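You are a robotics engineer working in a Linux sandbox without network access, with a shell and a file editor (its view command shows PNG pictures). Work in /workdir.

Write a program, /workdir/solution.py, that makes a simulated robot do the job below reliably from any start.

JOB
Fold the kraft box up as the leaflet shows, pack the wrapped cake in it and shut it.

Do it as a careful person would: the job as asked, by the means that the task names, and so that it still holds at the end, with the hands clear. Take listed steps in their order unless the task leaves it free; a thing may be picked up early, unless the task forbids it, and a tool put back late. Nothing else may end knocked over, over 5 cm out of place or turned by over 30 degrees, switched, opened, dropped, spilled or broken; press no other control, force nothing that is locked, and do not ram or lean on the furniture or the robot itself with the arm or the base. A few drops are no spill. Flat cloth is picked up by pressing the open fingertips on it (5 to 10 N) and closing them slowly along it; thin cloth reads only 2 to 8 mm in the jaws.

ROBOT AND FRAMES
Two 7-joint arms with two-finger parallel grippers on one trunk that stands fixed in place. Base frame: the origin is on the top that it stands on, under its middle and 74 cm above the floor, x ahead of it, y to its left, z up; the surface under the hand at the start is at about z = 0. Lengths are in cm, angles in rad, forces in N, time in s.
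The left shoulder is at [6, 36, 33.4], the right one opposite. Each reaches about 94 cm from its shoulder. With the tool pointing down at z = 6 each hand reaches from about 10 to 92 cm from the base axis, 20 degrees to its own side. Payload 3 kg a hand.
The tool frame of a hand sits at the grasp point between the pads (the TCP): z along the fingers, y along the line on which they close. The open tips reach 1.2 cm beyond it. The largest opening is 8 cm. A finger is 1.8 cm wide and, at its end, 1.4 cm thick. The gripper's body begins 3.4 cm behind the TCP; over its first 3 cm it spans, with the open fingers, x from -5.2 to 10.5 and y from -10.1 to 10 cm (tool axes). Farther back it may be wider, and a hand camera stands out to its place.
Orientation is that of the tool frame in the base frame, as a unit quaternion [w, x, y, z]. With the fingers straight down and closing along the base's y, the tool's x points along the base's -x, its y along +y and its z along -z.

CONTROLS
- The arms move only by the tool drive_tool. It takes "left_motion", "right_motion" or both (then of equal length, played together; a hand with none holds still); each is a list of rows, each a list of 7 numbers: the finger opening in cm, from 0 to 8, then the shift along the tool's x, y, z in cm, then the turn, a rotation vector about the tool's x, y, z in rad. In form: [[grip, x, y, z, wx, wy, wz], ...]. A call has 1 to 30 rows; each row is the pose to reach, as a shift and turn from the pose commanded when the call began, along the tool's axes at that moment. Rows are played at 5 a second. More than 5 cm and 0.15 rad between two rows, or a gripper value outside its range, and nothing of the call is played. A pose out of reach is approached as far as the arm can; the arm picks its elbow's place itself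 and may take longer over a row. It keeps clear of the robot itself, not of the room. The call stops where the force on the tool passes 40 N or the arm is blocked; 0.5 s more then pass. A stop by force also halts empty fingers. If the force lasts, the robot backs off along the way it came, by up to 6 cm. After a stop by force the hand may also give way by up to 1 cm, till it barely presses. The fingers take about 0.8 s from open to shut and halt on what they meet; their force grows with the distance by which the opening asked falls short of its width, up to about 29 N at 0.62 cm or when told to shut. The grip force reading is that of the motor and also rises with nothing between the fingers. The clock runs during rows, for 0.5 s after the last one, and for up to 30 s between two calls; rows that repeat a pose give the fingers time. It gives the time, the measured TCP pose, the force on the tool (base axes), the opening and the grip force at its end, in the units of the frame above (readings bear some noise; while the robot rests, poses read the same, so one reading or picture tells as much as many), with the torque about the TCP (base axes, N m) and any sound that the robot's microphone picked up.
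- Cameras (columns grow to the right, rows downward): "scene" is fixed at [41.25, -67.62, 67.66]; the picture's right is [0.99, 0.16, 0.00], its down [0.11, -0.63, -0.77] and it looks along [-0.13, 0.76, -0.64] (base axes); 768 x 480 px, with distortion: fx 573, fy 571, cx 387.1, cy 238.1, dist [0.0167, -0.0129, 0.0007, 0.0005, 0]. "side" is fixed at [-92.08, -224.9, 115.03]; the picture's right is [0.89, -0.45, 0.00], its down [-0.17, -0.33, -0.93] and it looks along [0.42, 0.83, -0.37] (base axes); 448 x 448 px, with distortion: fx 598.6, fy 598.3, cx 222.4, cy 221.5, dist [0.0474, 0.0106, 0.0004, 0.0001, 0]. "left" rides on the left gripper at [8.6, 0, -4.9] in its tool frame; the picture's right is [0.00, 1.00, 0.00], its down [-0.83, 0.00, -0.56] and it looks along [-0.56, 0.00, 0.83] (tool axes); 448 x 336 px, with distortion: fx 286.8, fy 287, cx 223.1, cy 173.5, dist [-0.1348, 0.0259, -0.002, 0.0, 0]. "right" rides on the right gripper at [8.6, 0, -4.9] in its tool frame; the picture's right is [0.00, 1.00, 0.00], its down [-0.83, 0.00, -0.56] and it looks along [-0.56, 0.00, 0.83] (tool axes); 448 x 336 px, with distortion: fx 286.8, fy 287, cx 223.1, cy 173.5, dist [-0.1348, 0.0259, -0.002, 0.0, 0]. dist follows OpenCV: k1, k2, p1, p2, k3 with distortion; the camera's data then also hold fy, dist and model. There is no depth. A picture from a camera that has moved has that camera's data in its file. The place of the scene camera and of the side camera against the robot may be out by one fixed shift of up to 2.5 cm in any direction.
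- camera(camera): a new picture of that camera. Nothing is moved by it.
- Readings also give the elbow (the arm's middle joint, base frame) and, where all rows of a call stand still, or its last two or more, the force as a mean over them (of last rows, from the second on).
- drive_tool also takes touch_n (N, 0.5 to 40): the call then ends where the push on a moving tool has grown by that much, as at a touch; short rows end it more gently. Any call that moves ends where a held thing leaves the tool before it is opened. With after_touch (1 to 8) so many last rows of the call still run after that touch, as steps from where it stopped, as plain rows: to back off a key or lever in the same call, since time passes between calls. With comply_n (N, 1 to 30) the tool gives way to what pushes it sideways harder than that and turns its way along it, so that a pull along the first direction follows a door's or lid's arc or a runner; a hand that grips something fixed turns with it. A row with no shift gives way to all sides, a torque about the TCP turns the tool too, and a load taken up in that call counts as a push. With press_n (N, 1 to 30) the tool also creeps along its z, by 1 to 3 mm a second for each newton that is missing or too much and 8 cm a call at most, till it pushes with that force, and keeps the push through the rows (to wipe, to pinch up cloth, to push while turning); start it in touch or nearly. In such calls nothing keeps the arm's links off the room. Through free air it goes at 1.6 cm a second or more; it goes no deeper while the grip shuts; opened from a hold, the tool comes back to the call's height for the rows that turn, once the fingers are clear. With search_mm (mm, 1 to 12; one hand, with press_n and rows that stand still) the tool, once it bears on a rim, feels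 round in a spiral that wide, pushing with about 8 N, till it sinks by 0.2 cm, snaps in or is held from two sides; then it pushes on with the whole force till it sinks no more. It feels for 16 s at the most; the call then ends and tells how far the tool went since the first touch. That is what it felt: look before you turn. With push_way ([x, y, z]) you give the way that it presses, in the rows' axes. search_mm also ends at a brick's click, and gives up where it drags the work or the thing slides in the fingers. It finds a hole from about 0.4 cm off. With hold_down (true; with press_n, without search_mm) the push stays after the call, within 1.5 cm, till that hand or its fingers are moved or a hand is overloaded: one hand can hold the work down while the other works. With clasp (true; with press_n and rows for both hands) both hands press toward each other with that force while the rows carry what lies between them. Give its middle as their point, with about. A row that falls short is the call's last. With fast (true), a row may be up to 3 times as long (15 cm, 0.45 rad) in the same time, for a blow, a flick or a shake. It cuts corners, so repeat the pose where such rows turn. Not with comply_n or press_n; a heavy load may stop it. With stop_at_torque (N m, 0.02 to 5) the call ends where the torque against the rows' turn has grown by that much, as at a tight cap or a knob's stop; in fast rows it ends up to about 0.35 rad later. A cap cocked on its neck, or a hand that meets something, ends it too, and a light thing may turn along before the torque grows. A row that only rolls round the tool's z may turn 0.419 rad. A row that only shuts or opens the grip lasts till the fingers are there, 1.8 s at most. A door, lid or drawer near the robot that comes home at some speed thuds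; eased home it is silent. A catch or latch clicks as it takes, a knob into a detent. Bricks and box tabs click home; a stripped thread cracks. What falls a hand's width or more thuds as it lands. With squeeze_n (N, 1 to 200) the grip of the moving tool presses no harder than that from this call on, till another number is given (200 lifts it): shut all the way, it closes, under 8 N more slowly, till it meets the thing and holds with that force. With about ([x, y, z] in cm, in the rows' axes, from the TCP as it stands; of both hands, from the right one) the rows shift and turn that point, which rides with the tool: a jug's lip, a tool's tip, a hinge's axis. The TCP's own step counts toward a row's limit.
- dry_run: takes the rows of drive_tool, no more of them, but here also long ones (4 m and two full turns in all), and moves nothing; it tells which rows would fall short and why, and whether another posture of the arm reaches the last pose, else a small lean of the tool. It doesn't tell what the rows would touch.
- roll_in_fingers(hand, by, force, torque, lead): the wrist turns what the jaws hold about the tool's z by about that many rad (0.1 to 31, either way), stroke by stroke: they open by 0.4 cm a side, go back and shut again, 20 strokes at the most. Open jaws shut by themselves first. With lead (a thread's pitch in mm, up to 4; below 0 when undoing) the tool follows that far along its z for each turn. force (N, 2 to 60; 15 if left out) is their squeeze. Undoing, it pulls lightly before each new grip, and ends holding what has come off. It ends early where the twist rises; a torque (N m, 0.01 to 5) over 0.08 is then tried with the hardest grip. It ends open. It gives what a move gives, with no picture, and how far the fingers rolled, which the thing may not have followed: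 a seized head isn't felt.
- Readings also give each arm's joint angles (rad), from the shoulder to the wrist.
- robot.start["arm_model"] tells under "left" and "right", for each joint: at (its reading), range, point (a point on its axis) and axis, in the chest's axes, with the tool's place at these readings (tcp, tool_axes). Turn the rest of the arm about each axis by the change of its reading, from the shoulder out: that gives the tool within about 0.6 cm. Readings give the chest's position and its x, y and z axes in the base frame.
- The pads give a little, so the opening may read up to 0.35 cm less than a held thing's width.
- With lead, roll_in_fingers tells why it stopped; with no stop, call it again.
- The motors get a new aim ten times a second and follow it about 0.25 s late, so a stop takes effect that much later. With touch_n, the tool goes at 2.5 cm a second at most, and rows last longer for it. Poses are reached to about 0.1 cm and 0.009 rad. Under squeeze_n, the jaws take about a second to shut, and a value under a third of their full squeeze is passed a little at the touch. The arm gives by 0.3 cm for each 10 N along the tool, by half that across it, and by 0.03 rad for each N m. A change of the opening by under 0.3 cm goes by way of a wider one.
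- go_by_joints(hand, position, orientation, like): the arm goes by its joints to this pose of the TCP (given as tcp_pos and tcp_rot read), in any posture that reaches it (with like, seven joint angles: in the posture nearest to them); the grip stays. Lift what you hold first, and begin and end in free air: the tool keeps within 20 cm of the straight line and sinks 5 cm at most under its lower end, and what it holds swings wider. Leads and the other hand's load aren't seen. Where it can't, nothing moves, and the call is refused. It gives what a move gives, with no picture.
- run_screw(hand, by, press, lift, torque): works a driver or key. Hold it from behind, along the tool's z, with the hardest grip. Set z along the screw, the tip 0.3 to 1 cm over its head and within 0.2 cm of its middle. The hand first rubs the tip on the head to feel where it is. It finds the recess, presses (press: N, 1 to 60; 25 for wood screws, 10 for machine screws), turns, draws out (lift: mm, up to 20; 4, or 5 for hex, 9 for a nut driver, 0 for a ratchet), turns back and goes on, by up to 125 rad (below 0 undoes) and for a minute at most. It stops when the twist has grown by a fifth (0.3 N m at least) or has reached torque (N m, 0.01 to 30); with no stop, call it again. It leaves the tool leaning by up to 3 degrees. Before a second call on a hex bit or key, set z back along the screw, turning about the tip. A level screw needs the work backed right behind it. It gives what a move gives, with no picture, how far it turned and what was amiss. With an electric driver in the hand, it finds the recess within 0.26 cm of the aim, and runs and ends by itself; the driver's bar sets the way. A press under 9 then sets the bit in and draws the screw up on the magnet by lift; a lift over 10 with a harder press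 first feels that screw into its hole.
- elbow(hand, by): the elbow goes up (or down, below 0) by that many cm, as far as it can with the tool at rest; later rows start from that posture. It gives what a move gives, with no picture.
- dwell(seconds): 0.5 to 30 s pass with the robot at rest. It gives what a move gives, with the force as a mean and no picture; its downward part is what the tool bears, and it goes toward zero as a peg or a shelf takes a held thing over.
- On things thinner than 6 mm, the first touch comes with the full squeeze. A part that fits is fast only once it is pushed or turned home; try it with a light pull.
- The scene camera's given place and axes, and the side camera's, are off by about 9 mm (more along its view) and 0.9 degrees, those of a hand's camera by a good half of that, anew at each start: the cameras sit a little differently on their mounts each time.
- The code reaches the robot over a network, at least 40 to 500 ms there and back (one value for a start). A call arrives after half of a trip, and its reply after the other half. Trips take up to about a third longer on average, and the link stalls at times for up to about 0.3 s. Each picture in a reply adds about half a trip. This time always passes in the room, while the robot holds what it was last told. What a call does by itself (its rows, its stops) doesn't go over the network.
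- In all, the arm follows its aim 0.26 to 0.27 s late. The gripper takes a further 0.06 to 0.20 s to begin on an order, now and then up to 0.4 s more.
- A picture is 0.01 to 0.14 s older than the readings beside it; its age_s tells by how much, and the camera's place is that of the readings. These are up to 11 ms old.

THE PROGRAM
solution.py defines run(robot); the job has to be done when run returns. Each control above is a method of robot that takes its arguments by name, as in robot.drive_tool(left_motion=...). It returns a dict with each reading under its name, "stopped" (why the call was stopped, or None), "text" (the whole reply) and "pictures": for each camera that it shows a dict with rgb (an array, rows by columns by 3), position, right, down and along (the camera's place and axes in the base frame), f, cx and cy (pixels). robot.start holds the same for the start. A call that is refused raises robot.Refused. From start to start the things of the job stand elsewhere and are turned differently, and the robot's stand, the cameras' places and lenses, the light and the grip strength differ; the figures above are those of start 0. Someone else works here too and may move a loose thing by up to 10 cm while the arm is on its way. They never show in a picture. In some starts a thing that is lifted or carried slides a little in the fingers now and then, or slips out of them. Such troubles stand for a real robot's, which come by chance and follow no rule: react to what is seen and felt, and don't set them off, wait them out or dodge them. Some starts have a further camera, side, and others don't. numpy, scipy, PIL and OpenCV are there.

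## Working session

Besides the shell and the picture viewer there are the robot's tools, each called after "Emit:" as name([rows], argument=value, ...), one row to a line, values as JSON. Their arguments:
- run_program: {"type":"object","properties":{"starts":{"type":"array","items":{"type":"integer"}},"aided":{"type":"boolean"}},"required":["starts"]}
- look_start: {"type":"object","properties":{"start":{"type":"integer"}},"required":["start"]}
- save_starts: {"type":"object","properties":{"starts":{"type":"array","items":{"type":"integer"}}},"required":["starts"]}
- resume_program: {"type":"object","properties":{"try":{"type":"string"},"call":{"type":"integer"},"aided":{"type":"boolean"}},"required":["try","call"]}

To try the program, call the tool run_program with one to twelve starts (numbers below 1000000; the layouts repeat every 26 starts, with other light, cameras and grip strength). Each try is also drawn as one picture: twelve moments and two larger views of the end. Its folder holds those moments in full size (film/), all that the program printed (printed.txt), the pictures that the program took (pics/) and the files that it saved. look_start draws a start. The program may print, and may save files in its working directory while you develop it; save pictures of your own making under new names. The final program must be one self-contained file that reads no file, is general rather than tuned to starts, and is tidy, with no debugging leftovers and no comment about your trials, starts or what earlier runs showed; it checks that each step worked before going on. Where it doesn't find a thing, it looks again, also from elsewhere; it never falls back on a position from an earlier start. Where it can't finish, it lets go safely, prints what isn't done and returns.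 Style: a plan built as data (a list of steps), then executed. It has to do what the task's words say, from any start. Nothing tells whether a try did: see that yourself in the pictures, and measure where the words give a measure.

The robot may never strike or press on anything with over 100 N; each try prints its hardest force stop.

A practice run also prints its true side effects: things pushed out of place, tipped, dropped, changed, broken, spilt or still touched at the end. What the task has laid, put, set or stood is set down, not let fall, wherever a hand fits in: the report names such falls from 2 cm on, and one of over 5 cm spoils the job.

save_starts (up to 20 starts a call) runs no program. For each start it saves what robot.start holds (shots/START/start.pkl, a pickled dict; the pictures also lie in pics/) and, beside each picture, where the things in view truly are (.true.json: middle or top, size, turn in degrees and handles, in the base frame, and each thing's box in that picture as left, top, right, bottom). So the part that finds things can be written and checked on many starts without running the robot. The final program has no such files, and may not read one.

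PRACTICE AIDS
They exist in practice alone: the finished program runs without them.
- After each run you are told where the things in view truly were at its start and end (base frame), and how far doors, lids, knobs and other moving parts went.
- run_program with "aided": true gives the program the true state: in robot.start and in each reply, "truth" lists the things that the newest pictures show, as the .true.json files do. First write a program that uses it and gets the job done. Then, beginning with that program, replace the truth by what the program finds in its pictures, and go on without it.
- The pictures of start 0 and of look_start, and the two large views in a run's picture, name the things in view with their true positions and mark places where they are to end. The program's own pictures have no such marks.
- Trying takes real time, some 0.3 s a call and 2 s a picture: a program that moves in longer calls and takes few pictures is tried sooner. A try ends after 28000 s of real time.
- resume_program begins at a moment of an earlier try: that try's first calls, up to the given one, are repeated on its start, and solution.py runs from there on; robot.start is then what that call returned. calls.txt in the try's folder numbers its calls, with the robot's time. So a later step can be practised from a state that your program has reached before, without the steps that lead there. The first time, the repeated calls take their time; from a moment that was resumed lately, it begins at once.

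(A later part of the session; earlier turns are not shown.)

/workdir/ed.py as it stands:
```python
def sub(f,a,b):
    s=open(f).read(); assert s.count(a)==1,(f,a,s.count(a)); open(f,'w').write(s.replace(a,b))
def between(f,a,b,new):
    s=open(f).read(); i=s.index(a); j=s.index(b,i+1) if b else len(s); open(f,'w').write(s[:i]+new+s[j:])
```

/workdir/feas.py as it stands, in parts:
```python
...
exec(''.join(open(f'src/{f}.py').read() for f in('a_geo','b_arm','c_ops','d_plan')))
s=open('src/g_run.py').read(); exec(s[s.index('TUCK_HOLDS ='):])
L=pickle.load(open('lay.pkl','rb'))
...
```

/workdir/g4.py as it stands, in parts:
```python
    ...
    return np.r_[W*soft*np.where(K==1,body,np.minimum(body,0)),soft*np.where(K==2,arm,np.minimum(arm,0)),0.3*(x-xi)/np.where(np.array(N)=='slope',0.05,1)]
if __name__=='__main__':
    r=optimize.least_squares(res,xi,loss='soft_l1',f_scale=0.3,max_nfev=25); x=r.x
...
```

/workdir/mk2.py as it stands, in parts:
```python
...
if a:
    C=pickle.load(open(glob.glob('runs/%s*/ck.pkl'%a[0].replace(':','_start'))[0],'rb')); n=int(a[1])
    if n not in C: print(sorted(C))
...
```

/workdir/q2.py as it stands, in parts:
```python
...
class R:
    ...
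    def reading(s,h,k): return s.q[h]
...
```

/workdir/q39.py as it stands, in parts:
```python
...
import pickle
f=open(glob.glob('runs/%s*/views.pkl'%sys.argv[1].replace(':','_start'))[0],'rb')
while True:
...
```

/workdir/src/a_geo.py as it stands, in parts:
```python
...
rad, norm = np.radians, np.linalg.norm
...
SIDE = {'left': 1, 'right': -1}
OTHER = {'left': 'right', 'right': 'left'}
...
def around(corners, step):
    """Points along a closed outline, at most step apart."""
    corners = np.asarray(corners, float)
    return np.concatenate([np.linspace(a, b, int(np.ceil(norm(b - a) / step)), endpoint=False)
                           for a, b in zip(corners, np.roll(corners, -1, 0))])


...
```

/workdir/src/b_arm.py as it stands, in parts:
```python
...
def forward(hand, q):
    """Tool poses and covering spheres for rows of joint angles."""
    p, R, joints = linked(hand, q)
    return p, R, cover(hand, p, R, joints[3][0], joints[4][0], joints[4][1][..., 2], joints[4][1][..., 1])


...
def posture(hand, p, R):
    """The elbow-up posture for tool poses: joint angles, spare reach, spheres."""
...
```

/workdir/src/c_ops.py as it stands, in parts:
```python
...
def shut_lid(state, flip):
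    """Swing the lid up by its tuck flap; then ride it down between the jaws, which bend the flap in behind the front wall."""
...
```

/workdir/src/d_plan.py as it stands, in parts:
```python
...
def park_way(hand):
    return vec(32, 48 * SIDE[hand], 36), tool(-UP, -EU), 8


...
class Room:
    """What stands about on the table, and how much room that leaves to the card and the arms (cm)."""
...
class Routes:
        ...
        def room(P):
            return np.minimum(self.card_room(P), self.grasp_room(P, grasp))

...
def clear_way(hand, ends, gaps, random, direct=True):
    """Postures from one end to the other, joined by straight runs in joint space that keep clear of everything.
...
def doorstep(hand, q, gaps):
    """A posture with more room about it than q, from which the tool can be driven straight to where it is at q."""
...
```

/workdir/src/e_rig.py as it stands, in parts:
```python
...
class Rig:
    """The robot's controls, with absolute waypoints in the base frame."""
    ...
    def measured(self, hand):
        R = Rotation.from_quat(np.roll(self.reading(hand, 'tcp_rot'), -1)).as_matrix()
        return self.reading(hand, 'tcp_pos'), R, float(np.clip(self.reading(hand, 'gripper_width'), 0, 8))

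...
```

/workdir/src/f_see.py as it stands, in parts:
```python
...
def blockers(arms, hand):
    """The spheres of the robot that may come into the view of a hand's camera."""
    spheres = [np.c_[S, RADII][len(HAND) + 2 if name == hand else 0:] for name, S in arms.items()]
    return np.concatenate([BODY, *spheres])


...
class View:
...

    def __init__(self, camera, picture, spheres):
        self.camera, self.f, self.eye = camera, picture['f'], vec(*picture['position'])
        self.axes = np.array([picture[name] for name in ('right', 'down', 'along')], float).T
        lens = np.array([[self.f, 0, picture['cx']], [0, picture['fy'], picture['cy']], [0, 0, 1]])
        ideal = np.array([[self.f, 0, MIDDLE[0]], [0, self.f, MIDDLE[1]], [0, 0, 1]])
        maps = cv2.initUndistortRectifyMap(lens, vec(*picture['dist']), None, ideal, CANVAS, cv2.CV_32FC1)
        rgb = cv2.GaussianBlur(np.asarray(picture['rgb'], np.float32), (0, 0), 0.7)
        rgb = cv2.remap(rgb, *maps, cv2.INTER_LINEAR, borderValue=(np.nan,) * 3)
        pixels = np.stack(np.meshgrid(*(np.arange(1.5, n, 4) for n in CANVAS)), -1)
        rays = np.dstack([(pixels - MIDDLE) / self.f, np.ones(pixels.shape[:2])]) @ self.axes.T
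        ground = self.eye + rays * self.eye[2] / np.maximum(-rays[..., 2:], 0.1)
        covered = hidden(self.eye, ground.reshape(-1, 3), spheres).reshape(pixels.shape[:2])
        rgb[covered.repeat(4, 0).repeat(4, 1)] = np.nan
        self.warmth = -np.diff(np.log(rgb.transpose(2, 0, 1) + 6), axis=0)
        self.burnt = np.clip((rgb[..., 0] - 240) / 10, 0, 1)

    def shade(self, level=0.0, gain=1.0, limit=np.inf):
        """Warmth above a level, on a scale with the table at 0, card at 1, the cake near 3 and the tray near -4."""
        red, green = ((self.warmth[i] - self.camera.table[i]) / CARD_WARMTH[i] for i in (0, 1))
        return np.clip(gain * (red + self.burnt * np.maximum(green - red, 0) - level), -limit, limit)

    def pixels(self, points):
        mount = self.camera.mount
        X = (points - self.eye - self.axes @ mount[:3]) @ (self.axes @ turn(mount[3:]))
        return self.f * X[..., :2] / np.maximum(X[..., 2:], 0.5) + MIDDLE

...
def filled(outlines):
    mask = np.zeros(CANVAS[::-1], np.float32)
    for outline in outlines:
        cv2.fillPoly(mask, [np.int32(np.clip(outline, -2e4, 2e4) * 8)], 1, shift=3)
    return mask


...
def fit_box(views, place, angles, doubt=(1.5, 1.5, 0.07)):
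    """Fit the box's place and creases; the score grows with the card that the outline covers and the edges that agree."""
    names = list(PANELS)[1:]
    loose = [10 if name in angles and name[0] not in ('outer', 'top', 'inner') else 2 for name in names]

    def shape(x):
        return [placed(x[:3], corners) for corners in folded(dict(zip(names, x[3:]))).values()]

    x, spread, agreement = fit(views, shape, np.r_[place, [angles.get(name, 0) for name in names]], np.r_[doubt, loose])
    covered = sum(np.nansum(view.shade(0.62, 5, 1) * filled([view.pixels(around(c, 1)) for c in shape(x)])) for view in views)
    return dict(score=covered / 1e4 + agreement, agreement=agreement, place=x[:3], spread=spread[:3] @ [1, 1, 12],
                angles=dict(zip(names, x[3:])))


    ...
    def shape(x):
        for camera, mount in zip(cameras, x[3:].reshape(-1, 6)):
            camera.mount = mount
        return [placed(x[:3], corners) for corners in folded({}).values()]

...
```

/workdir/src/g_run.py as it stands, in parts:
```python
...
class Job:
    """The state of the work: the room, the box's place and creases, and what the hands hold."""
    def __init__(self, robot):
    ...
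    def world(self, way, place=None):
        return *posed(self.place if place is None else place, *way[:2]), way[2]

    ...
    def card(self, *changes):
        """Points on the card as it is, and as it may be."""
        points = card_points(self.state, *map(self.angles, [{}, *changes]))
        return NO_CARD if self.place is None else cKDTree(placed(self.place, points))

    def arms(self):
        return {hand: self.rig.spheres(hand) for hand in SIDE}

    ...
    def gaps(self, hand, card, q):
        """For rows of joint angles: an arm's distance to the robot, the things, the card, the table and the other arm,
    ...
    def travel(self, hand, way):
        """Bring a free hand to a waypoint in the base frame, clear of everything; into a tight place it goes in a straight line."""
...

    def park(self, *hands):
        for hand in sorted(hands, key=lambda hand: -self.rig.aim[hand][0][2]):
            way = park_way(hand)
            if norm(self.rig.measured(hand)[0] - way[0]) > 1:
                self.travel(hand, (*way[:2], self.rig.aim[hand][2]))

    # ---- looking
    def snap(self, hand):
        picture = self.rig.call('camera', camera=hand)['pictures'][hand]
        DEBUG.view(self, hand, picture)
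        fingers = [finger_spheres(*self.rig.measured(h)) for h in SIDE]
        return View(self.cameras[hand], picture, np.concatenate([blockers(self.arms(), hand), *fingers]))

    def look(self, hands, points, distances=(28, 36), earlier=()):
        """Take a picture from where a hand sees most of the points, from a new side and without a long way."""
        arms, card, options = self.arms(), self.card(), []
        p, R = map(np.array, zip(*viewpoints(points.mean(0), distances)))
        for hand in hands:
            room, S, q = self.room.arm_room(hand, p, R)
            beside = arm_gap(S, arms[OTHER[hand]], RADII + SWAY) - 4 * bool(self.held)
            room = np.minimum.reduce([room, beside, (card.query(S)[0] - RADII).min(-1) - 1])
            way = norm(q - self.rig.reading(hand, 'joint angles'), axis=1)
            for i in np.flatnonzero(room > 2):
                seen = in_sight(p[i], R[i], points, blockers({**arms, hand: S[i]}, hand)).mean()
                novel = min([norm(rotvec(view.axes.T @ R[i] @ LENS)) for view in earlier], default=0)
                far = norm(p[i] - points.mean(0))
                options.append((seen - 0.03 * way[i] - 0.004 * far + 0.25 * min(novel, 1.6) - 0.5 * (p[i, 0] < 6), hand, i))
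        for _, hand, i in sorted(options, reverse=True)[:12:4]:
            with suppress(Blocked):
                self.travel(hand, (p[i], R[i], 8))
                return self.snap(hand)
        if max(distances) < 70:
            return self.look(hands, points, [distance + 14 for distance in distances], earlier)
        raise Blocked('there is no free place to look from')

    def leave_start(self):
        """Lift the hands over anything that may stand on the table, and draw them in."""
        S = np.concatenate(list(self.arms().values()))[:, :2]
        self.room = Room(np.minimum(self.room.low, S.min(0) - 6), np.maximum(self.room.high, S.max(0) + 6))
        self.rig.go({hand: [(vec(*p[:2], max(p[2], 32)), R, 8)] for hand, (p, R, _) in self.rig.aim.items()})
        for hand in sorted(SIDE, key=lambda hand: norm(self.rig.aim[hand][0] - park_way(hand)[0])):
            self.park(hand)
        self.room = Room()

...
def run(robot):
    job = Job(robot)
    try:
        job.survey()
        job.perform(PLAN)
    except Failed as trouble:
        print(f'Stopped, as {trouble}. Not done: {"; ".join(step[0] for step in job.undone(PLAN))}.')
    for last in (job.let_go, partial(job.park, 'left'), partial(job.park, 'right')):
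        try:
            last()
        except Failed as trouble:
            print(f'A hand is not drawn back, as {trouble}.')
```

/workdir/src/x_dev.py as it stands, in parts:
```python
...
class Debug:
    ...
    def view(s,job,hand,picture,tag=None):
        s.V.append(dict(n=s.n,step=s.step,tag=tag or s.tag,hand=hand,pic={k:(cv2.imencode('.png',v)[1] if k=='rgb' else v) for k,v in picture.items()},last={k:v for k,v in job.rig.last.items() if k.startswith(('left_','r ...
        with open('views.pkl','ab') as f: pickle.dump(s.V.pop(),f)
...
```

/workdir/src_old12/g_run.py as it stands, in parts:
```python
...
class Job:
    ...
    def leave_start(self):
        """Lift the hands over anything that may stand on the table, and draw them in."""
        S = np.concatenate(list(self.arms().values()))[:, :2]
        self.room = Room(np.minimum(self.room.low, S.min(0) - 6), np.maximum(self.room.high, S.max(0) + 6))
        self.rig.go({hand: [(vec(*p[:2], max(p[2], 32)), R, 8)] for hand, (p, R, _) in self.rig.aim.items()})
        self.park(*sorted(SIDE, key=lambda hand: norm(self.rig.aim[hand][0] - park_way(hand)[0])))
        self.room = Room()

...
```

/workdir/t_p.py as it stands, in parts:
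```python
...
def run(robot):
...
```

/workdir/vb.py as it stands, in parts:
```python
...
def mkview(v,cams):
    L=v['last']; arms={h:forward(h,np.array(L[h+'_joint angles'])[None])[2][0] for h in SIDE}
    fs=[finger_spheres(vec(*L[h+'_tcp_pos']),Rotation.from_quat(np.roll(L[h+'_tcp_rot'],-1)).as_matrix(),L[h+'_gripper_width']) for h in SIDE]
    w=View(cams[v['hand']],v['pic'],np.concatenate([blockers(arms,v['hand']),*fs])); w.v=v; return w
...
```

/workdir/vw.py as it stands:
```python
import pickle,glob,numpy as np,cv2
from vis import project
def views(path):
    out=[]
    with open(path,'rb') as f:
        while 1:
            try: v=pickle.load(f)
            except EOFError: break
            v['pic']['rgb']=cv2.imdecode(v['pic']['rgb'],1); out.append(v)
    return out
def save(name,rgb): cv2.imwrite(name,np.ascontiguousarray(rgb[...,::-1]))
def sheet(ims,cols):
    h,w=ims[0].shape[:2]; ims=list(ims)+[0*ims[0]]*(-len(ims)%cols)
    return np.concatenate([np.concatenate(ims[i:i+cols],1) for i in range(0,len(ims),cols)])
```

```bash
cd /workdir && cat > /tmp/e2.py <<'E'
from ed import *
f='src/f_see.py'
sub(f,"def __init__(self, camera, picture, spheres):\n","def __init__(self, camera, picture, spheres, edges=None):\n        \"\"\"edges: the table's along x; beyond them there may be things that look like card.\"\"\"\n")
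sub(f,"""        self.warmth = -np.diff(""","""        self.on_table = (np.digitize(ground[..., 0], edges) == 1).repeat(4, 0).repeat(4, 1) if edges else True
        self.warmth = -np.diff(""")
sub(f,"""    covered = sum(np.nansum(view.shade(0.62, 5, 1) * filled([view.pixels(around(c, 1)) for c in shape(x)])) for view in views)
""","""    covered = sum(np.nansum(np.minimum(view.shade(0.62, 5, 1), view.on_table)
                            * filled([view.pixels(around(c, 1)) for c in shape(x)])) for view in views)
""")
f='src/g_run.py'
sub(f,"np.concatenate([blockers(self.arms(), hand), *fingers]))","np.concatenate([blockers(self.arms(), hand), *fingers]), self.room.edges)")
E
PYTHONPATH=. python3 /tmp/e2.py; grep -n "CK\|FAILED\|==\|travel\|refused" runs/070_start89/log.txt | tail -32 | sed -E 's/CK ([0-9]+) ([a-z_]+) \{.*\}/CK \1 \2/' | cut -c1-220; cat q37.py | head -30
```

```text
459:   travel right 1 [[15.7, 19.0, 9.9, 17.7, 7.6, 12.0], [18.4, 11.7, 23.0, 32.4, 10.1, 12.0]] 
461:CK 568 shut_lid
462:== left (-1,) spare 1.3 [(('left', ('tuck', -1, 25, 1)), array([ 23., -10., 651.]))]
463:   travel right 2 [[18.4, 12.0, 21.8, 32.4, 10.1, 12.0], [3.3, 19.6, 21.8, 26.0, 6.8, 12.0]] 
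466:   travel left 1 [[24.7, 20.1, 3.5, 15.6, 8.3, 12.0], [24.8, 20.9, 9.2, 22.2, 7.7, 12.0]] 
468:   travel left 1 [[24.8, 20.9, 8.2, 22.1, 7.6, 12.0], [3.5, 23.1, 9.2, 22.2, 3.1, 12.0]] 
471:FAILED there is no clear way for an arm
472:   travel left 1 [[3.6, 23.2, 9.2, 22.1, 3.1, 12.0], [3.3, 23.2, 9.2, 22.2, 3.0, 12.0]] 
474:CK 584 shut_lid
475:== left (-1,) spare 2.8 [(('left', ('front', 0, 0, -1)), array([ 23., -11., 642.]))]
476:   travel right 0 [[3.4, 19.7, 21.9, 26.0, 3.1, 12.0], [3.4, 19.6, 21.7, 26.0, 3.2, 12.0]] 
479:FAILED there is no clear way for an arm
480:   travel left 1 [[3.6, 23.3, 9.3, 22.2, 3.2, 12.0], [13.2, 21.5, 7.7, 22.2, 4.0, 12.0]] 
482:CK 589 shut_lid
483:== left (-1,) spare 1.0 []
484:   travel right 0 [[3.5, 19.7, 21.8, 26.1, 4.0, 12.0], [3.5, 19.6, 21.7, 26.0, 4.1, 12.0]] 
488:FAILED there is no clear way for an arm
489:   travel left 0 [[13.4, 21.4, 7.8, 22.2, 4.0, 12.0], [13.3, 21.5, 7.7, 22.2, 3.9, 12.0]] 
491:CK 593 shut_lid
492:== left (-1,) spare 1.1 []
493:   travel right 0 [[3.5, 19.7, 21.8, 26.1, 4.0, 12.0], [3.5, 19.6, 21.7, 26.0, 4.1, 12.0]] 
497:FAILED there is no clear way for an arm
498:   travel left 0 [[13.4, 21.4, 7.8, 22.2, 4.0, 12.0], [13.3, 21.5, 7.7, 22.2, 3.9, 12.0]] 
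500:CK 597 shut_lid
501:== left (-1,) spare 1.1 []
502:   travel right 0 [[3.5, 19.7, 21.8, 26.1, 4.0, 12.0], [3.5, 19.6, 21.7, 26.0, 4.1, 12.0]] 
506:FAILED there is no clear way for an arm
507:   travel left 0 [[13.4, 21.4, 7.8, 22.2, 4.0, 12.0], [13.3, 21.5, 7.7, 22.2, 3.9, 12.0]] 
509:CK 601 shut_lid
510:== left (-1,) spare 1.1 []
511:   travel right 0 [[3.5, 19.7, 21.8, 26.1, 4.0, 12.0], [3.5, 19.6, 21.7, 26.0, 4.1, 12.0]] 
515:FAILED there is no clear way for an arm
import glob,re
# score margins of the confirmations, per fold
for name in ('turn_ear','fold_wing','shut_lid','roll_side','lift_flap','raise_walls'):
    out=[]
    for f in sorted(glob.glob('runs/06[79]_*/log.txt')):
        L=open(f).read().split('\n'); step=None
        for i,l in enumerate(L):
            if l.startswith('CK'): step=l.split()[2]
            if step==name and 'fits find' in l and i+1<len(L) and L[i+1].startswith(('CK','FAILED the fold','DONE')):
                s=[float(x) for x in re.findall(r'(\d+\.\d+)/',l)]
                if len(s)>1 and not any(k.startswith('FAILED') for k in L[i-4:i]): out.append(round(s[0]-max(s[1:]),2))
    print(name,len(out),sorted(out)[:25])
```

```bash
cd /workdir && cat > q43.py <<'E'
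from vb import *
import pickle
def load(run,n):
    C=pickle.load(open(glob.glob('runs/%s*/ck.pkl'%run.replace(':','_start'))[0],'rb')); return C,pickle.loads(C[n])
def mkjob(run,n,last=None):
    C,(d,cams,clicks,aim,room,step,mid)=load(run,n)
    job=Job.__new__(Job); job.__dict__.update(d); job.room=Room(); room.pop('parked'); job.room.__dict__.update(room)
    rig=Rig.__new__(Rig); rig.aim=aim; job.rig=rig
    V=[v for v in views(glob.glob('runs/%s*/views.pkl'%run.replace(':','_start'))[0]) if v['n']<=n]; rig.last=dict(V[-1]['last'])
    for h in SIDE:
        if norm(rig.reading(h,'tcp_pos')-aim[h][0])>0.5: rig.last[h+'_joint angles']=posture(h,*aim[h][:2])[0]
    return job,mid,C
if __name__=='__main__':
    C,_=load('070:89',589); print([ (k,pickle.loads(C[k])[-1]) for k in C if k>566])
    job,mid,C=mkjob('070:89',589); print(job.place*D,job.state,job.room.things)
    j=shut_lid(job.state,-1); way=job.world(j['moves'][0][1]['work'][0]); hand='left'
    goal,spare,S=posture(hand,*way[:2]); gaps=partial(job.gaps,hand,job.card())
    print(way[0],way[1][:,2],goal,spare,gaps(goal[None]),job.rig.reading(hand,'joint angles'),gaps(job.rig.reading(hand,'joint angles')[None]))
    ds=doorstep(hand,goal,gaps); print(ds,forward(hand,ds[None])[0],gaps(ds[None]))
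    for e in (goal,ds):
        ends=np.array([job.rig.reading(hand,'joint angles'),e]); print(gaps(np.linspace(*ends,12)).round(1))
        try: print(clear_way(hand,ends,gaps,job.random))
        except Blocked: print('blocked')
E
python3 q43.py; sed -n 483,489p runs/070_start89/log.txt | cut -c1-250
```

```text
[(568, None), (584, None), (589, None), (593, None), (597, None), (601, None)]
[ 23.12 -10.66 651.47] {'front': 89, 'tuck': 56, ('front ear', 1): 90, ('front ear', -1): 90, 'back': 87, 'lid': -85, ('back ear', 1): 90, ('back ear', -1): 90, ('outer', 1): 90, ('top', 1): 90, ('inner', 1): 90, ('outer', -1): 90, ('top', -1): 90, ('inner', -1): 90, 'cake': 1, ('wing', -1): 93, ('wing', 1): 93} {'leaflet': (array([-37.44,  -6.38,   1.56]), array([42. , 19.3, 26.5])), 'tray': (array([13.71, 19.11,  0.98]), array([13. , 19. ,  1.2])), 0: (array([ 5. , 55.5,  0. ]), array([45. , 26. ,  2.5]))}
[53.57  1.31 13.9 ] [-0.59 -0.23 -0.77] [ 0.42  0.63  0.06  1.68  0.48  1.35 -0.94] 9.623847251109785 [[30.77 11.19  6.13  9.48  5.83 12.  ]] [ 0.95  0.47  0.05  1.63  0.08  1.38 -2.87] [[13.47 21.44  7.76 22.22  4.   12.  ]]
[ 0.44  0.6   0.07  1.7   0.48  1.35 -0.92] [[52.41  0.16 15.05]] [[31.13 12.34  5.48 10.64  5.81 12.  ]]
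[[13.5 21.4  7.8 22.2  4.  12. ]
 [15.8 22.   7.2 21.   4.  12. ]
 [18.3 20.8  7.  19.8  4.1 12. ]
 [20.8 21.   5.9 18.6  4.1 12. ]
 [23.5 19.5  5.5 17.4  4.3 12. ]
 [26.2 17.9  4.2 16.2  4.4 12. ]
 [28.9 16.4  3.6 14.9  4.6 12. ]
 [30.9 15.5  4.1 13.7  4.8 12. ]
 [31.3 15.9  4.  12.6  5.  12. ]
 [31.1 14.1  4.3 11.5  5.2 12. ]
 [30.9 12.6  5.  10.4  5.5 12. ]
 [30.8 11.2  6.1  9.5  5.8 12. ]]
[[ 0.95  0.47  0.05  1.63  0.08  1.38 -2.87]
 [ 0.44  0.57  0.06  1.7   0.48  1.38 -0.92]
 [ 0.42  0.63  0.06  1.68  0.48  1.35 -0.94]]
[[13.5 21.4  7.8 22.2  4.  12. ]
 [15.7 21.9  7.3 21.1  4.  12. ]
 [18.1 21.   7.2 20.   4.1 12. ]
 [20.5 20.7  6.1 18.9  4.2 12. ]
 [23.  19.9  5.5 17.8  4.3 12. ]
 [25.6 18.5  4.7 16.7  4.4 12. ]
 [28.2 17.1  3.7 15.5  4.6 12. ]
 [30.5 15.7  4.1 14.4  4.8 12. ]
 [31.5 15.5  4.4 13.4  5.  12. ]
 [31.4 15.2  4.4 12.4  5.3 12. ]
 [31.3 13.7  4.7 11.5  5.5 12. ]
 [31.1 12.3  5.5 10.6  5.8 12. ]]
[[ 0.95  0.47  0.05  1.63  0.08  1.38 -2.87]
 [ 0.76  0.48  0.01  1.62  0.11  1.41 -2.68]
 [ 0.44  0.6   0.07  1.7   0.48  1.35 -0.92]]
== left (-1,) spare 1.0 []
   travel right 0 [[3.5, 19.7, 21.8, 26.1, 4.0, 12.0], [3.5, 19.6, 21.7, 26.0, 4.1, 12.0]] 
    tray 0.81 [13.4 18.9 56.2]
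    cake 0.00 [-9.09 30.11 34.24]
   room here 1.0
FAILED there is no clear way for an arm
   travel left 0 [[13.4, 21.4, 7.8, 22.2, 4.0, 12.0], [13.3, 21.5, 7.7, 22.2, 3.9, 12.0]] 
```

```bash
cd /workdir && cat > /tmp/e3.py <<'E'
from ed import *
f='src/g_run.py'
sub(f,"""    def park(self, *hands):
        for hand in sorted(hands, key=lambda hand: -self.rig.aim[hand][0][2]):
            way = park_way(hand)
            if norm(self.rig.measured(hand)[0] - way[0]) > 1:
                self.travel(hand, (*way[:2], self.rig.aim[hand][2]))
""","""    def is_out(self, hand):
        return norm(self.rig.measured(hand)[0] - park_way(hand)[0]) > 1

    def park(self, *hands):
        \"\"\"Take hands out of the way; if the second hems the first in, it goes first.\"\"\"
        if len(hands) > 1:
            with suppress(Blocked):
                self.park(hands[0])
        for hand in filter(self.is_out, hands[::-1]):
            self.travel(hand, (*park_way(hand)[:2], self.rig.aim[hand][2]))
""")
sub(f,"""        arms, card, options = self.arms(), self.card(), []
""","""        arms, card, options = self.room.parked if len(hands) > 1 else self.arms(), self.card(), []
""")
sub(f,"""            way = norm(q - self.rig.reading(hand, 'joint angles'), axis=1)
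""","""            way = norm(q - self.rig.reading(hand, 'joint angles'), axis=1) - 2 * self.is_out(hand)
""")
sub(f,"""            with suppress(Blocked):
                self.travel(hand, (p[i], R[i], 8))
""","""            with suppress(Blocked):
                if OTHER[hand] in hands and self.is_out(OTHER[hand]):
                    self.park(OTHER[hand], hand)
                self.travel(hand, (p[i], R[i], 8))
""")
sub(f,"""        for hand in sorted(SIDE, key=lambda hand: norm(self.rig.aim[hand][0] - park_way(hand)[0])):
            self.park(hand)
""","""        self.park(*sorted(SIDE, key=lambda hand: norm(self.rig.aim[hand][0] - park_way(hand)[0])))
""")
sub(f,"for last in (job.let_go, partial(job.park, 'left'), partial(job.park, 'right')):","for last in (job.let_go, partial(job.park, *SIDE)):")
E
PYTHONPATH=. python3 /tmp/e3.py; for s in 94 92 100 78; do echo $s; awk '/^CK.*raise_walls/{n++} n==1&&/^CK.*turn_ear/{exit} n==1' runs/070_start$s/log.txt | grep -v "travel\|fits\|tray\|cake\|^CK" | sed 's/q3.*//' | tail -14 | cut -c1-210; done;  awk '/^CK.*raise_walls/{n++} n>=2' runs/070_start94/log.txt | grep -v "travel\|fits\|tray\|cake" | sed 's/q3.*//' | head -42 | cut -c1-170
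```

```text
94
286 go     r [ 3.4 -3.3  3.9] F [ 1. -4.  5.] g=0.00 | F=143 lfe=-3 rfe=-3 T=68 box [-0.1 -0.3  0.3] t0 t=558 
287 bear   r [ 3.4 -3.   3.4] F [-0.  1. 11.] g=0.00 | F=150 lfe=-17 rfe=-17 T=68 box [-0.1 -0.3  0.3] t0 t=560 
288 go     l [ 4.3 12.7 23.6] F [-1.  1.  2.] g=0.12 | B=45 F=148 lfe=-17 L=36 rfe=-17 T=19 box [-0.2 -0.8  0.2] t0 t=564 
289 wait   r [ 3.4 -3.1  3.2] F [-0. -2.  5.] g=0.00 | B=46 F=148 lfe=-17 L=35 rfe=-17 T=19 box [-0.2 -0.8  0.2] t0 t=569 
290 go     l [ 4.7 27.6  8. ] F [ 0. 10.  2.] g=0.39 | F=150 lfe=-19 lw=-3 L=7 rfe=-19 T=66 box [-0.1 -0.5  1.3] t0 t=571 
291 go     l [ 4.5 25.9  7.1] F [ 0. 10.  2.] g=0.73 | F=151 lfe=-21 L=1 rfe=-21 T=89 box [-0.1 -0.4  0.9] t0 t=572 
   !! stopped in row 7 (left hand): the held thing left the tool; the commanded pose is now the measured one
   ?? arms 15.5 2/12 | l body 10.7 #15 at [28. 33. 18.] q [-0.29  0.07  0.42  2.75  0.44  0.92 -0.62] | r body 3.8 #22 at [11. -4. 21.] q [ 0.7   0.51  0.42  2.7   0.25 -0.42 -0.52]
293 go     l [ 4.3 15.3  9.8] F [1. 0. 0.] g=0.00 | B=4 F=148 lfe=-19 lw=-5 L=15 rfe=-19 T=109 box [-0.1 -0.7  0.2] t0 t=576 
294 wait   r [ 3.4 -3.1  3.3] F [-0. -1.  4.] g=0.00 | B=4 F=148 lfe=-18 lw=-5 L=15 rfe=-18 T=109 box [-0.1 -0.7  0.2] t0 t=581 
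295 go     l [ 4.5 20.8 12.8] F [-1.  0. -0.] g=0.00 | B=4 F=148 lfe=-18 lw=-5 L=13 rfe=-18 T=68 box [-0.1 -0.7  0.2] t0 t=582 
296 lift   r [ 3.5 -3.2  5.7] F [ 0. -0. -0.] g=0.00 | B=4 F=98 lfe=-8 lw=-5 L=12 rfe=-8 T=68 box [-0.1 -3.3 -2.8] t2 t=584 
297 go     r [ 3.1 -8.1 12.2] F [-0.  0.  0.] g=0.00 | B=5 F=90 lfe=-8 lw=-5 L=12 rfe=-8 T=68 box [-0.  -3.4 -2.7] t5 t=586 
FAILED the flap is not between the fingers
92
181 slid   l [ 4.3 27.1  4.8] F [-0.  3.  7.] g=0.16 | F=56 T=68 box [-0.2  0.1 -0.4] t0 t=364 
   room here 0.4
186 enter  r [  3.5 -14.   12.1] F [ 0.  0. -1.] g=0.01 | F=56 lfe=1 T=68 box [-0.  -0.2 -0. ] t0 t=372 
187 go     r [ 3.6 -3.3  3.8] F [ 0. -5.  7.] g=0.01 | F=145 lfe=-4 rfe=-4 T=68 box [-0.  -0.2 -0. ] t0 t=376 
188 bear   r [ 3.6 -3.   3.4] F [ 1.  0. 12.] g=0.01 | F=151 lfe=-19 rfe=-19 T=68 box [-0.  -0.2 -0. ] t0 t=378 
189 go     l [ 4.2 12.9 23.4] F [-0. -1. -1.] g=0.16 | B=63 F=150 lfe=-21 lw=-23 L=8 rfe=-21 T=26 box [ 0.1 -0.9  0.2] t2 t=383 
190 wait   r [ 3.5 -3.1  3.1] F [-0. -0.  6.] g=0.01 | B=64 F=150 lfe=-21 lw=-23 L=7 rfe=-21 T=25 box [ 0.1 -0.9  0.2] t2 t=387 
191 go     l [ 4.4 27.8  7.8] F [0. 9. 3.] g=0.16 | B=20 F=150 lfe=-21 lw=47 L=-15 rfe=-21 T=55 box [ 0.  -0.6  0.2] t0 t=389 
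192 go     l [ 4.2 25.8  7. ] F [1. 2. 0.] g=0.16 | B=47 F=150 lfe=-22 lw=46 L=-60 rfe=-22 T=74 box [ 0.  -0.7  0.2] t0 t=391 
193 go     l [ 4.3 15.5  9.8] F [0. 4. 1.] g=0.16 | B=141 F=150 lbe=-2 lfe=-22 L=-138 rbe=-2 rfe=-22 T=60 box [ 0.1 -0.8  0.2] t0 t=394 
194 wait   r [ 3.5 -3.2  3. ] F [ 0. -3.  4.] g=0.01 | B=142 F=150 lbe=-5 lfe=-22 L=-138 rbe=-5 rfe=-22 T=59 box [ 0.1 -0.8  0.2] t0 t=400 
195 go     l [ 4.3 21.  12.5] F [-0.  1.  0.] g=0.16 | B=88 F=149 lfe=-21 lw=21 L=-86 rbe=-1 rfe=-21 T=66 box [ 0.  -0.9  0.2] t0 t=401 
196 lift   r [ 3.7 -3.1  5.4] F [-0. -2. -1.] g=0.01 | B=94 F=122 lfe=-9 lw=21 L=-92 rbe=-1 rfe=-9 T=66 box [-0.  -1.6  0.2] t0 t=402 
197 go     r [ 3.4 -8.2 12.2] F [ 1.  0. -0.] g=0.01 | B=91 F=89 lfe=-9 lw=21 L=-89 rbe=-1 rfe=-9 T=66 box [ 0.  -1.2  0.2] t0 t=404 
100
184 slid   r [-4.3 27.1  4.7] F [-0.  1.  1.] g=0.18 | F=54 lbe=1 lw=1 lo=1 T=69 box [-0.6  0.1 -0.3] t2 t=414 
   room here 1.2
190 enter  l [ -3.4 -14.4  12.2] F [-0. -1.  0.] g=0.00 | F=54 lbe=1 lw=1 T=69 box [0.2 0.4 1.8] t2 t=422 
191 go     l [-3.4 -3.3  3.7] F [  1. -10.   9.] g=0.00 | F=146 lbe=1 lfe=-6 lw=1 lo=1 rfe=-5 ro=-2 T=70 box [ 0.3 -0.   1.4] t1 t=426 
192 bear   l [-3.4 -3.   3.3] F [ 2. -4. 11.] g=0.00 | F=152 lbe=1 lfe=-24 lw=1 lo=1 rfe=-24 ro=-2 T=70 box [0.4 0.  1.5] t1 t=429 
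193 go     r [-4.6 12.5 23.5] F [ 1. -0. -2.] g=0.14 | B=64 F=153 lbe=1 lfe=-28 lw=1 L=7 rfe=-28 T=26 box [ 0.4 -0.2  1.8] t1 t=433 
194 wait   l [-3.5 -3.   3.2] F [-0.  1.  8.] g=0.00 | B=64 F=153 lbe=1 lfe=-29 lw=1 L=7 rfe=-29 T=26 box [ 0.4 -0.2  1.8] t1 t=438 
195 go     r [-4.2 27.5  7.8] F [-0.  8.  2.] g=0.14 | B=21 F=154 lbe=1 lfe=-29 lw=1 L=-18 rfe=-29 T=56 box [0.6 0.  1.8] t0 t=440 
196 go     r [-4.1 25.5  7. ] F [-0.  4.  0.] g=0.14 | B=46 F=154 lbe=1 lfe=-30 lw=1 L=-59 rfe=-30 T=74 box [ 0.5 -0.   1.8] t0 t=442 
197 go     r [-4.6 15.1  9.8] F [1. 4. 1.] g=0.14 | B=141 F=153 lbe=-2 lfe=-30 lw=1 L=-138 rbe=-2 rfe=-30 T=61 box [ 0.6 -0.2  0.8] t0 t=445 
198 wait   l [-3.6 -3.1  3. ] F [-2. -4.  5.] g=0.00 | B=142 F=153 lbe=-5 lfe=-30 lw=1 L=-139 rbe=-5 rfe=-30 T=60 box [ 0.6 -0.2  0.8] t0 t=451 
199 go     r [-4.1 20.7 12.5] F [-1. -1.  0.] g=0.14 | B=87 F=153 lbe=-1 lfe=-30 lw=1 L=-85 rbe=-1 rfe=-29 T=66 box [ 0.5 -0.1  1.8] t0 t=452 
200 lift   l [-3.5 -2.9  5.3] F [ 0. -1. -0.] g=0.00 | B=94 F=130 lbe=-1 lfe=-13 lw=1 L=-92 rbe=-1 rfe=-13 T=66 box [ 0.4 -0.9  1.8] t1 t=454 
201 go     l [-3.5 -8.  12.3] F [0. 0. 0.] g=0.00 | B=91 F=92 lbe=-1 lfe=-13 lw=1 L=-89 rbe=-1 rfe=-13 T=66 box [ 0.5 -0.5  1.8] t0 t=456 
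78
174 slid   l [ 4.3 27.1  4.8] F [-0.  0. -0.] g=0.15 | L=1 T=67 box [-0.4 -0.1 -0.2] t0 t=323 
   room here 2.2
181 enter  r [  3.4 -13.8  12.2] F [-0. -0.  1.] g=0.00 | F=57 L=1 T=67 box [ 0.2 -0.2 -0.1] t0 t=336 
182 go     r [ 3.3 -3.2  3.8] F [-1. -4.  8.] g=0.00 | F=144 lfe=-4 L=1 rfe=-4 T=67 box [ 0.3 -0.4  0.3] t0 t=340 
183 bear   r [ 3.3 -2.9  3.4] F [-1.  1. 11.] g=0.00 | F=150 lfe=-18 L=1 rfe=-18 T=67 box [ 0.3 -0.4  0.3] t0 t=342 
184 go     l [ 3.9 12.9 23.5] F [-1. -0. -2.] g=0.15 | B=62 F=151 lfe=-24 L=7 rfe=-24 T=26 box [ 0.2 -0.8  0.4] t3 t=346 
185 wait   r [ 3.4 -2.9  3.2] F [1. 1. 8.] g=0.00 | B=62 F=152 lfe=-27 L=6 rfe=-27 T=26 box [ 0.2 -0.8  1.4] t4 t=351 
186 go     l [ 3.8 27.6  7.9] F [ 1. 10.  1.] g=0.21 | B=18 F=152 lfe=-26 L=-12 rfe=-26 T=54 box [ 0.3 -0.5  0.4] t0 t=353 
187 go     l [ 3.7 25.8  7. ] F [0. 3. 0.] g=0.20 | B=46 F=152 lfe=-28 L=-57 rfe=-28 T=73 box [ 0.3 -0.6  0.4] t0 t=354 
188 go     l [ 4.  15.5  9.9] F [-1.  4.  0.] g=0.20 | B=139 F=151 lfe=-27 L=-135 rbe=-1 rfe=-27 T=59 box [ 0.2 -0.8  1.4] t0 t=357 
189 wait   r [ 3.4 -3.   3. ] F [ 1. -3.  5.] g=0.00 | B=139 F=151 lbe=-2 lfe=-27 L=-136 rbe=-2 rfe=-27 T=59 box [ 0.2 -0.8  1.4] t0 t=363 
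190 go     l [ 4.  21.  12.3] F [-0. -1.  0.] g=0.19 | B=87 F=151 lfe=-27 L=-85 rbe=-1 rfe=-27 T=66 box [ 0.2 -0.8  0.4] t0 t=364 
191 lift   r [ 3.3 -3.   5.3] F [-0. -1.  1.] g=0.00 | B=92 F=126 lfe=-12 L=-90 rbe=-1 rfe=-12 T=66 box [ 0.2 -1.4  0.4] t1 t=365 
192 go     r [ 3.6 -8.1 12.2] F [ 0.  1. -0.] g=0.00 | B=88 F=91 lfe=-12 L=-86 rbe=-1 rfe=-12 T=66 box [ 0.2 -0.7  0.4] t1 t=367 
CK 302 raise_walls {'tuck': 56, 'front': 73}
== right ((1, 25, -1), -3.5, 1) spare 1.0 [(('left', ('tuck', 1, 25, -1)), array([ 25.,   7., -12.]))]
317 take1  l [ 4.3 27.8  4.6] F [-0.  1. -0.] g=0.18 | B=6 F=89 lw=-2 L=6 T=56 box [ 0.2 -0.9  0.3] t6 t=629 
320 take3  l [ 4.1 27.2  4.8] F [-1.  1.  0.] g=0.15 | B=6 F=89 lw=-2 L=6 T=63 box [ 0.1 -0.6  0.1] t6 t=633 
321 slid   l [ 4.3 27.1  4.7] F [-0.  0. -0.] g=0.16 | B=6 F=89 lw=-2 L=5 T=63 box [-0.2 -0.5 -0.6] t6 t=634 
321 slid   l [ 4.3 27.1  4.7] F [-0.  0. -0.] g=0.16 | B=6 F=89 lw=-2 L=5 T=63 box [-0.2 -0.5 -0.6] t6 t=634 
   room here 0.9
332 enter  r [ -3.5 -14.1  12.2] F [ 0.  0. -1.] g=0.00 | B=6 F=89 lfe=-8 lw=-2 L=5 rfe=-8 T=63 box [0.1 0.6 0. ] t6 t=649 
333 go     r [-3.6 -3.4  3.6] F [-0. -9.  4.] g=0.00 | F=148 lfe=-13 lw=-2 L=6 rfe=-13 T=64 box [0.4 0.2 1.2] t0 t=652 
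334 bear   r [-3.6 -3.2  3.1] F [-1. -3. 11.] g=0.00 | F=154 lfe=-28 lw=-2 L=6 rfe=-28 T=64 box [0.4 0.3 1.2] t0 t=654 
335 go     l [ 3.9 11.6 23.4] F [-2.  0. -3.] g=0.16 | B=56 F=154 lfe=-30 lw=-5 L=18 rfe=-30 T=18 box [ 0.3 -0.8  0. ] t6 t=658 
336 wait   r [-3.5 -3.   3.1] F [ 1. -0. 10.] g=0.00 | B=56 F=155 lfe=-36 lw=-5 L=17 rfe=-36 T=18 box [ 0.3 -0.7  1. ] t6 t=663 
337 go     l [ 4.2 26.5  7.8] F [ 3. 10.  3.] g=0.16 | F=154 lfe=-32 lw=-3 L=22 rfe=-32 T=39 box [ 0.4 -0.3  1.2] t0 t=665 
338 go     l [ 4.6 25.1  7.2] F [ 5. 21.  7.] g=0.27 | F=157 lfe=-38 lw=-3 L=18 rfe=-38 T=49 box [0.6 1.  2.4] t0 t=666 
   !! stopped in row 7 (right hand): the force on the tool passed its limit at 44 N (the readings are from after the stop); the commanded pose is now the measured one
   ?? arms 18.2 2/12 | l body 11.4 #15 at [29. 33. 19.] q [-0.18  0.04  0.29  2.75  0.47  0.88 -0.58] | r body 2.3 #22 at [ 8. -6. 21.] q [ 0.94  0.46  0.27  2.72  0.09 -
FAILED a hand was stopped on its way
CK 349 raise_walls {'tuck': 59, 'front': 97, ('front ear', 1): -32, ('front ear', -1): -31}
== right ((1, 25, -1), 3.5, -1) spare 0.8 [(('left', ('tuck', 1, 25, -1)), array([ 20.,   8., -22.]))]
366 take1  l [ 4.2 27.9  4.3] F [-1.  0.  0.] g=0.20 | B=7 F=94 lbe=1 lw=-2 L=5 rbe=1 rw=1 T=56 box [-0.1 -1.1 -0.1] t7 t=728 
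371 take3  l [ 4.3 27.2  4.8] F [-0.  0. -0.] g=0.15 | B=8 F=94 lbe=1 lw=-2 L=7 rbe=1 rw=1 T=61 box [-0.2 -0.7 -0.2] t8 t=734 
372 slid   l [ 4.4 27.2  4.8] F [0. 0. 0.] g=0.15 | B=8 F=94 lbe=1 lw=-2 L=7 rbe=1 rw=1 T=61 box [-0.6 -0.7 -0.9] t8 t=735 
372 slid   l [ 4.4 27.2  4.8] F [0. 0. 0.] g=0.15 | B=8 F=94 lbe=1 lw=-2 L=7 rbe=1 rw=1 T=61 box [-0.6 -0.7 -0.9] t8 t=735 
   room here 0.8
382 enter  r [  3.5 -14.   12.2] F [1. 0. 0.] g=0.00 | B=8 F=94 lbe=1 lfe=-30 lw=-2 L=7 rbe=1 rfe=-31 rw=1 T=61 box [-0.1 -0.2  0. ] t8 t=750 
383 go     r [ 3.6 -3.2  3.6] F [-0. -4.  1.] g=0.00 | B=3 F=151 lfe=-30 lw=-2 L=7 rbe=1 rfe=-32 rw=1 T=62 box [-0.1 -0.2  0.3] t3 t=753 
384 bear   r [ 3.5 -3.   2.7] F [ 1.  1. 12.] g=0.00 | F=158 lfe=-45 lw=-2 L=7 rbe=1 rfe=-45 rw=1 T=62 box [ 0.  -0.2  0.3] t0 t=756 
385 go     l [ 4.2 12.1 23.8] F [ 1. -0. -3.] g=0.15 | B=56 F=156 lfe=-55 lw=-5 L=16 rbe=1 rfe=-54 rw=1 T=18 box [ 0.1 -1.4  0.7] t9 t=760 
386 wait   r [ 3.6 -3.1  2.8] F [ 0. -2. 13.] g=0.00 | B=56 F=156 lfe=-57 lw=-5 L=16 rbe=1 rfe=-54 rw=1 T=18 box [ 0.1 -1.4 -0.3] t9 t=764 
387 go     l [ 4.5 27.   8.2] F [1. 9. 4.] g=0.15 | F=157 lfe=-48 lw=15 L=25 rbe=1 rfe=-48 rw=1 T=35 box [ 0.1 -1.1  0.8] t0 t=766 
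388 go     l [ 4.6 25.9  7.6] F [-0. 22.  9.] g=0.22 | F=160 lfe=-54 lw=3 L=21 rbe=1 rfe=-54 rw=1 T=44 box [0.  0.1 0.8] t0 t=767 
   !! stopped in row 1 (right hand): the force on the tool passed its limit at 40 N (the readings are from after the stop); the commanded pose is now the measured one
   ?? arms 14.6 2/15 | l body 13.1 #15 at [30. 38. 16.] q [-0.24  0.16  0.27  2.67  0.3   0.92 -0.72] | r body 1.6 #22 at [ 9. -7. 19.] q [ 1.15  0.48  0.02  2.73  0.   -
FAILED a hand was stopped on its way
GAVE UP 
  ALL B=5 F=158 lbe=1 lfe=-54 lw=1 L=14 rbe=1 rfe=-54 rw=1 T=43 cpu 103 t 768 calls 389
```

```bash
cd /workdir && for f in runs/06[6-9]_*/log.txt runs/070_*/log.txt; do grep -A2 " bear " $f | grep " go .*T=[123][0-9] " | sed 's/ t=.*//; s/[lr][fb]e=[-0-9]* //g; s/[lr][wo]=[-0-9]* //g' | cut -c12-130 | sed "s/^/${f:5:12} /"; done | head -50;  cat c_c.txt c_d.txt | cut -c1-200 | grep -v "spare 1\.[0-9]\|spare [2-9]"
```

```text
070_start100 r [-4.6 12.5 23.5] F [ 1. -0. -2.] g=0.14 | B=64 F=153 L=7 T=26 box [ 0.4 -0.2  1.8] t1
070_start101 r [-4.5 12.6 23.5] F [ 1. -0. -2.] g=0.18 | B=63 F=152 L=7 T=26 box [-0.1 -0.7 -0.7] t2
070_start103 r [-4.4 12.7 23.6] F [ 1.  0. -2.] g=0.18 | B=62 F=154 L=7 T=27 box [ 0.7 -0.1  3.3] t3
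== 24 [ 2.2 19.7] -118.0
lift_flap NONE 48 
      -0.9 [  -4.   16. -118.] right ('tuck', 1, 1, (-30, 40, -1, 3.5), False) {'hold q4': -0.9, 'hold body10': -0.7}
      -1.0 [  -2.   14. -118.] right ('tuck', -0.5, -1, (0, 25, -1, 0), False) {'arms': -4.6} least 0.3 card 3.9
lift_flap NONE 683 
      -1.0 [ -4.  18. -98.] left ('front', 1, -1, (30, 40, -1, 0), False) {'arms': -2.0, 'work q1': -1.0}
      -1.3 [ 12.  18. -18.] left ('front', 1, -1, (-30, 10, -1, 0), False) {'arms': -9.0} least 0.3 card 4.6
raise_walls left  [  34.  -22. -158.] spare 0.4 ((0, 0, 1), 3.5, 1) [('rt', 37)] {'card/things': 0.4, 'hold things': 0.5}
turn_ear   left  [  32.  -30. -148.] spare 0.9 ((0, 0, 1), 'back', -1, 1) [('rt', 5)] {'work things': 0.9, 'arms': 0.9}
turn_ear   left  [  34.  -20. -178.] spare 0.7 ((0, 0, 1), 'front', 1, -1) [('rt', 10)] {'card/things': 0.7}
turn_ear   left  [ 32. -14. 162.] spare 0.8 ((-1, 25, -1), 'back', 1, 1) [('rt', 3), ('rt', 7)] {'work body12': 0.8, 'card/things': 1.3, 'work body2': 1.6}
roll_side NONE 2284 
      1.9 [ 20. -20. 262.] left ((1, 25, 1), -1, -1) {'work q6': 1.9, 'card/body': 2.0, 'work q1': 2.9, 'work swing': 2.9}
      1.9 [ 20. -20. 262.] left ((1, 25, -1), -1, -1) {'work q6': 1.9, 'card/body': 2.0, 'work q1': 2.9, 'work swing': 2.9} least 0.2 card 0.9
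fold_wing  right [26.  2. 52.] spare -0.2 ((-1, 25, -1), 1, -1) [('lf', 18), ('lt', 1)] {'work things': -0.1, 'work body24': 0.2, 'hold q4': 0.5, 'card/body': 0.9}
fold_wing  left  [ 22.   6. 142.] spare 0.8 ((1, 25, -1), -1, -1) [('lt', 1), ('rf', 21), ('rt', 1)] {'hold body14': 0.8, 'work things': 1.4, 'arms': 1.6, 'hold q4': 1.8}
takes 13 cpu 106
== 16 [12.8 15.9] -79.0
takes 11 cpu 79
== 2 [ 11.3 -17.8] 115.0
lift_flap  left  [ 25. -12. 115.] spare 0.7 ('front', 1, 1, (0, 40, -1, 0), True) [('l0', 12)] {'card/things': 1.2, 'hold q4': 1.4, 'arms': 2.2}
lift_flap  right [  23.  -12. -165.] spare 0.4 ('tuck', -1, 1, (0, 25, 1, 0), False) [('rf', 16)] {'table': 0.4, 'work q4': 0.7}
== 10 [  9.9 -14.8] 87.0
lift_flap  right [  20.  -21. -163.] spare 0.2 ('tuck', -1, 1, (0, 40, -1, 0), False) [('lf', 23)] {'arms': 0.2, 'work things': 0.3, 'hold body10': 0.4, 'table': 0.8, 'work q4': 0.9}
takes 13 cpu 72
== 11 [  8.7 -18.4] 98.0
takes 11 cpu 53
== 22 [10.7 18.4] 100.0
lift_flap  left  [ 21.  18. -20.] spare 0.6 ('tuck', 1, 1, (0, 25, 1, 0), False) [('rf', 27)] {'table': 0.6, 'work q4': 1.7}
takes 10 cpu 78
== 20 [19.  20.9] 101.0sed: -e expression #1, char 18: unknown option to 's'
sed: -e expression #1, char 18: unknown option to 's'
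sed: -e expression #1, char 18: unknown option to 's'
sed: -e expression #1, char 18: unknown option to 's'
sed: -e expression #1, char 18: unknown option to 's'
sed: -e expression #1, char 18: unknown option to 's'
sed: -e expression #1, char 18: unknown option to 's'
sed: -e expression #1, char 18: unknown option to 's'
sed: -e expression #1, char 18: unknown option to 's'
sed: -e expression #1, char 18: unknown option to 's'
sed: -e expression #1, char 18: unknown option to 's'
sed: -e expression #1, char 18: unknown option to 's'
sed: -e expression #1, char 18: unknown option to 's'
sed: -e expression #1, char 18: unknown option to 's'
sed: -e expression #1, char 18: unknown option to 's'
sed: -e expression #1, char 18: unknown option to 's'
sed: -e expression #1, char 18: unknown option to 's'
sed: -e expression #1, char 18: unknown option to 's'
sed: -e expression #1, char 18: unknown option to 's'
sed: -e expression #1, char 18: unknown option to 's'
sed: -e expression #1, char 18: unknown option to 's'
sed: -e expression #1, char 18: unknown option to 's'
sed: -e expression #1, char 18: unknown option to 's'
sed: -e expression #1, char 18: unknown option to 's'
sed: -e expression #1, char 18: unknown option to 's'
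sed: -e expression #1, char 18: unknown option to 's'
sed: -e expression #1, char 18: unknown option to 's'
sed: -e expression #1, char 18: unknown option to 's'
sed: -e expression #1, char 18: unknown option to 's'
sed: -e expression #1, char 18: unknown option to 's'
sed: -e expression #1, char 18: unknown option to 's'
sed: -e expression #1, char 18: unknown option to 's'
sed: -e expression #1, char 18: unknown option to 's'
sed: -e expression #1, char 18: unknown option to 's'
sed: -e expression #1, char 18: unknown option to 's'
sed: -e expression #1, char 18: unknown option to 's'
sed: -e expression #1, char 18: unknown option to 's'
sed: -e expression #1, char 18: unknown option to 's'
sed: -e expression #1, char 18: unknown option to 's'
sed: -e expression #1, char 18: unknown option to 's'
```

```bash
cd /workdir && for f in runs/06[6-9]_*/log.txt runs/070_*/log.txt; do grep -A2 " bear " $f | grep " go .*T=[123][0-9] " | sed -E 's/ t=.*//; s/.*F \[(.*)\] g.*(B=[0-9]+).* (L=[-0-9]+).*/(\1 \2 \3)/; s/\. */ /g' ; done | tr '\n' ' '
```

```text
(-2 -0 -2 B=62 L=7) (-1 1 -2 B=63 L=7) ( 1 0 -1 B=64 L=8) (-1 1 -2 B=63 L=8) (-0 0 -2 B=62 L=8) (-1 0 -0 B=63 L=8) (-0 0 -3 B=64 L=8) ( 0 0 -2 B=63 L=7) (-0 0 -2 B=62 L=7) (-1 1 -1 B=62 L=8) (-0 1 -2 B=64 L=8) (-1 0 -1 B=62 L=7) ( 2 0 -1 B=63 L=8) ( 0 0 -2 B=64 L=7) (-1 0 -1 B=62 L=7) ( 1 1 -3 B=63 L=8) (-1 1 -2 B=64 L=8) (-0 -0 -1 B=62 L=7) (-1 0 -2 B=66 L=4) ( 1 1 -1 B=64 L=8) ( 0 1 -1 B=64 L=8) ( 1 0 -2 B=62 L=7) (-1 -0 -2 B=62 L=8) ( 0 -1 -2 B=64 L=8) ( 2 1 -1 B=62 L=8) ( 1 -0 -2 B=64 L=7) ( 1 -0 -2 B=63 L=7) ( 1 0 -2 B=62 L=7) (-1 -0 -2 B=62 L=7) (-1 1 -2 B=62 L=8) ( 0 1 -2 B=62 L=8) ( 1 0 -2 B=63 L=7) (-2 0 -2 B=63 L=8) (-0 -1 -1 B=63 L=8) (-1 1 2 B=45 L=36) (-2 0 -3 B=56 L=18) ( 1 -0 -3 B=56 L=16) ( 0 0 -1 B=63 L=7)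 
```

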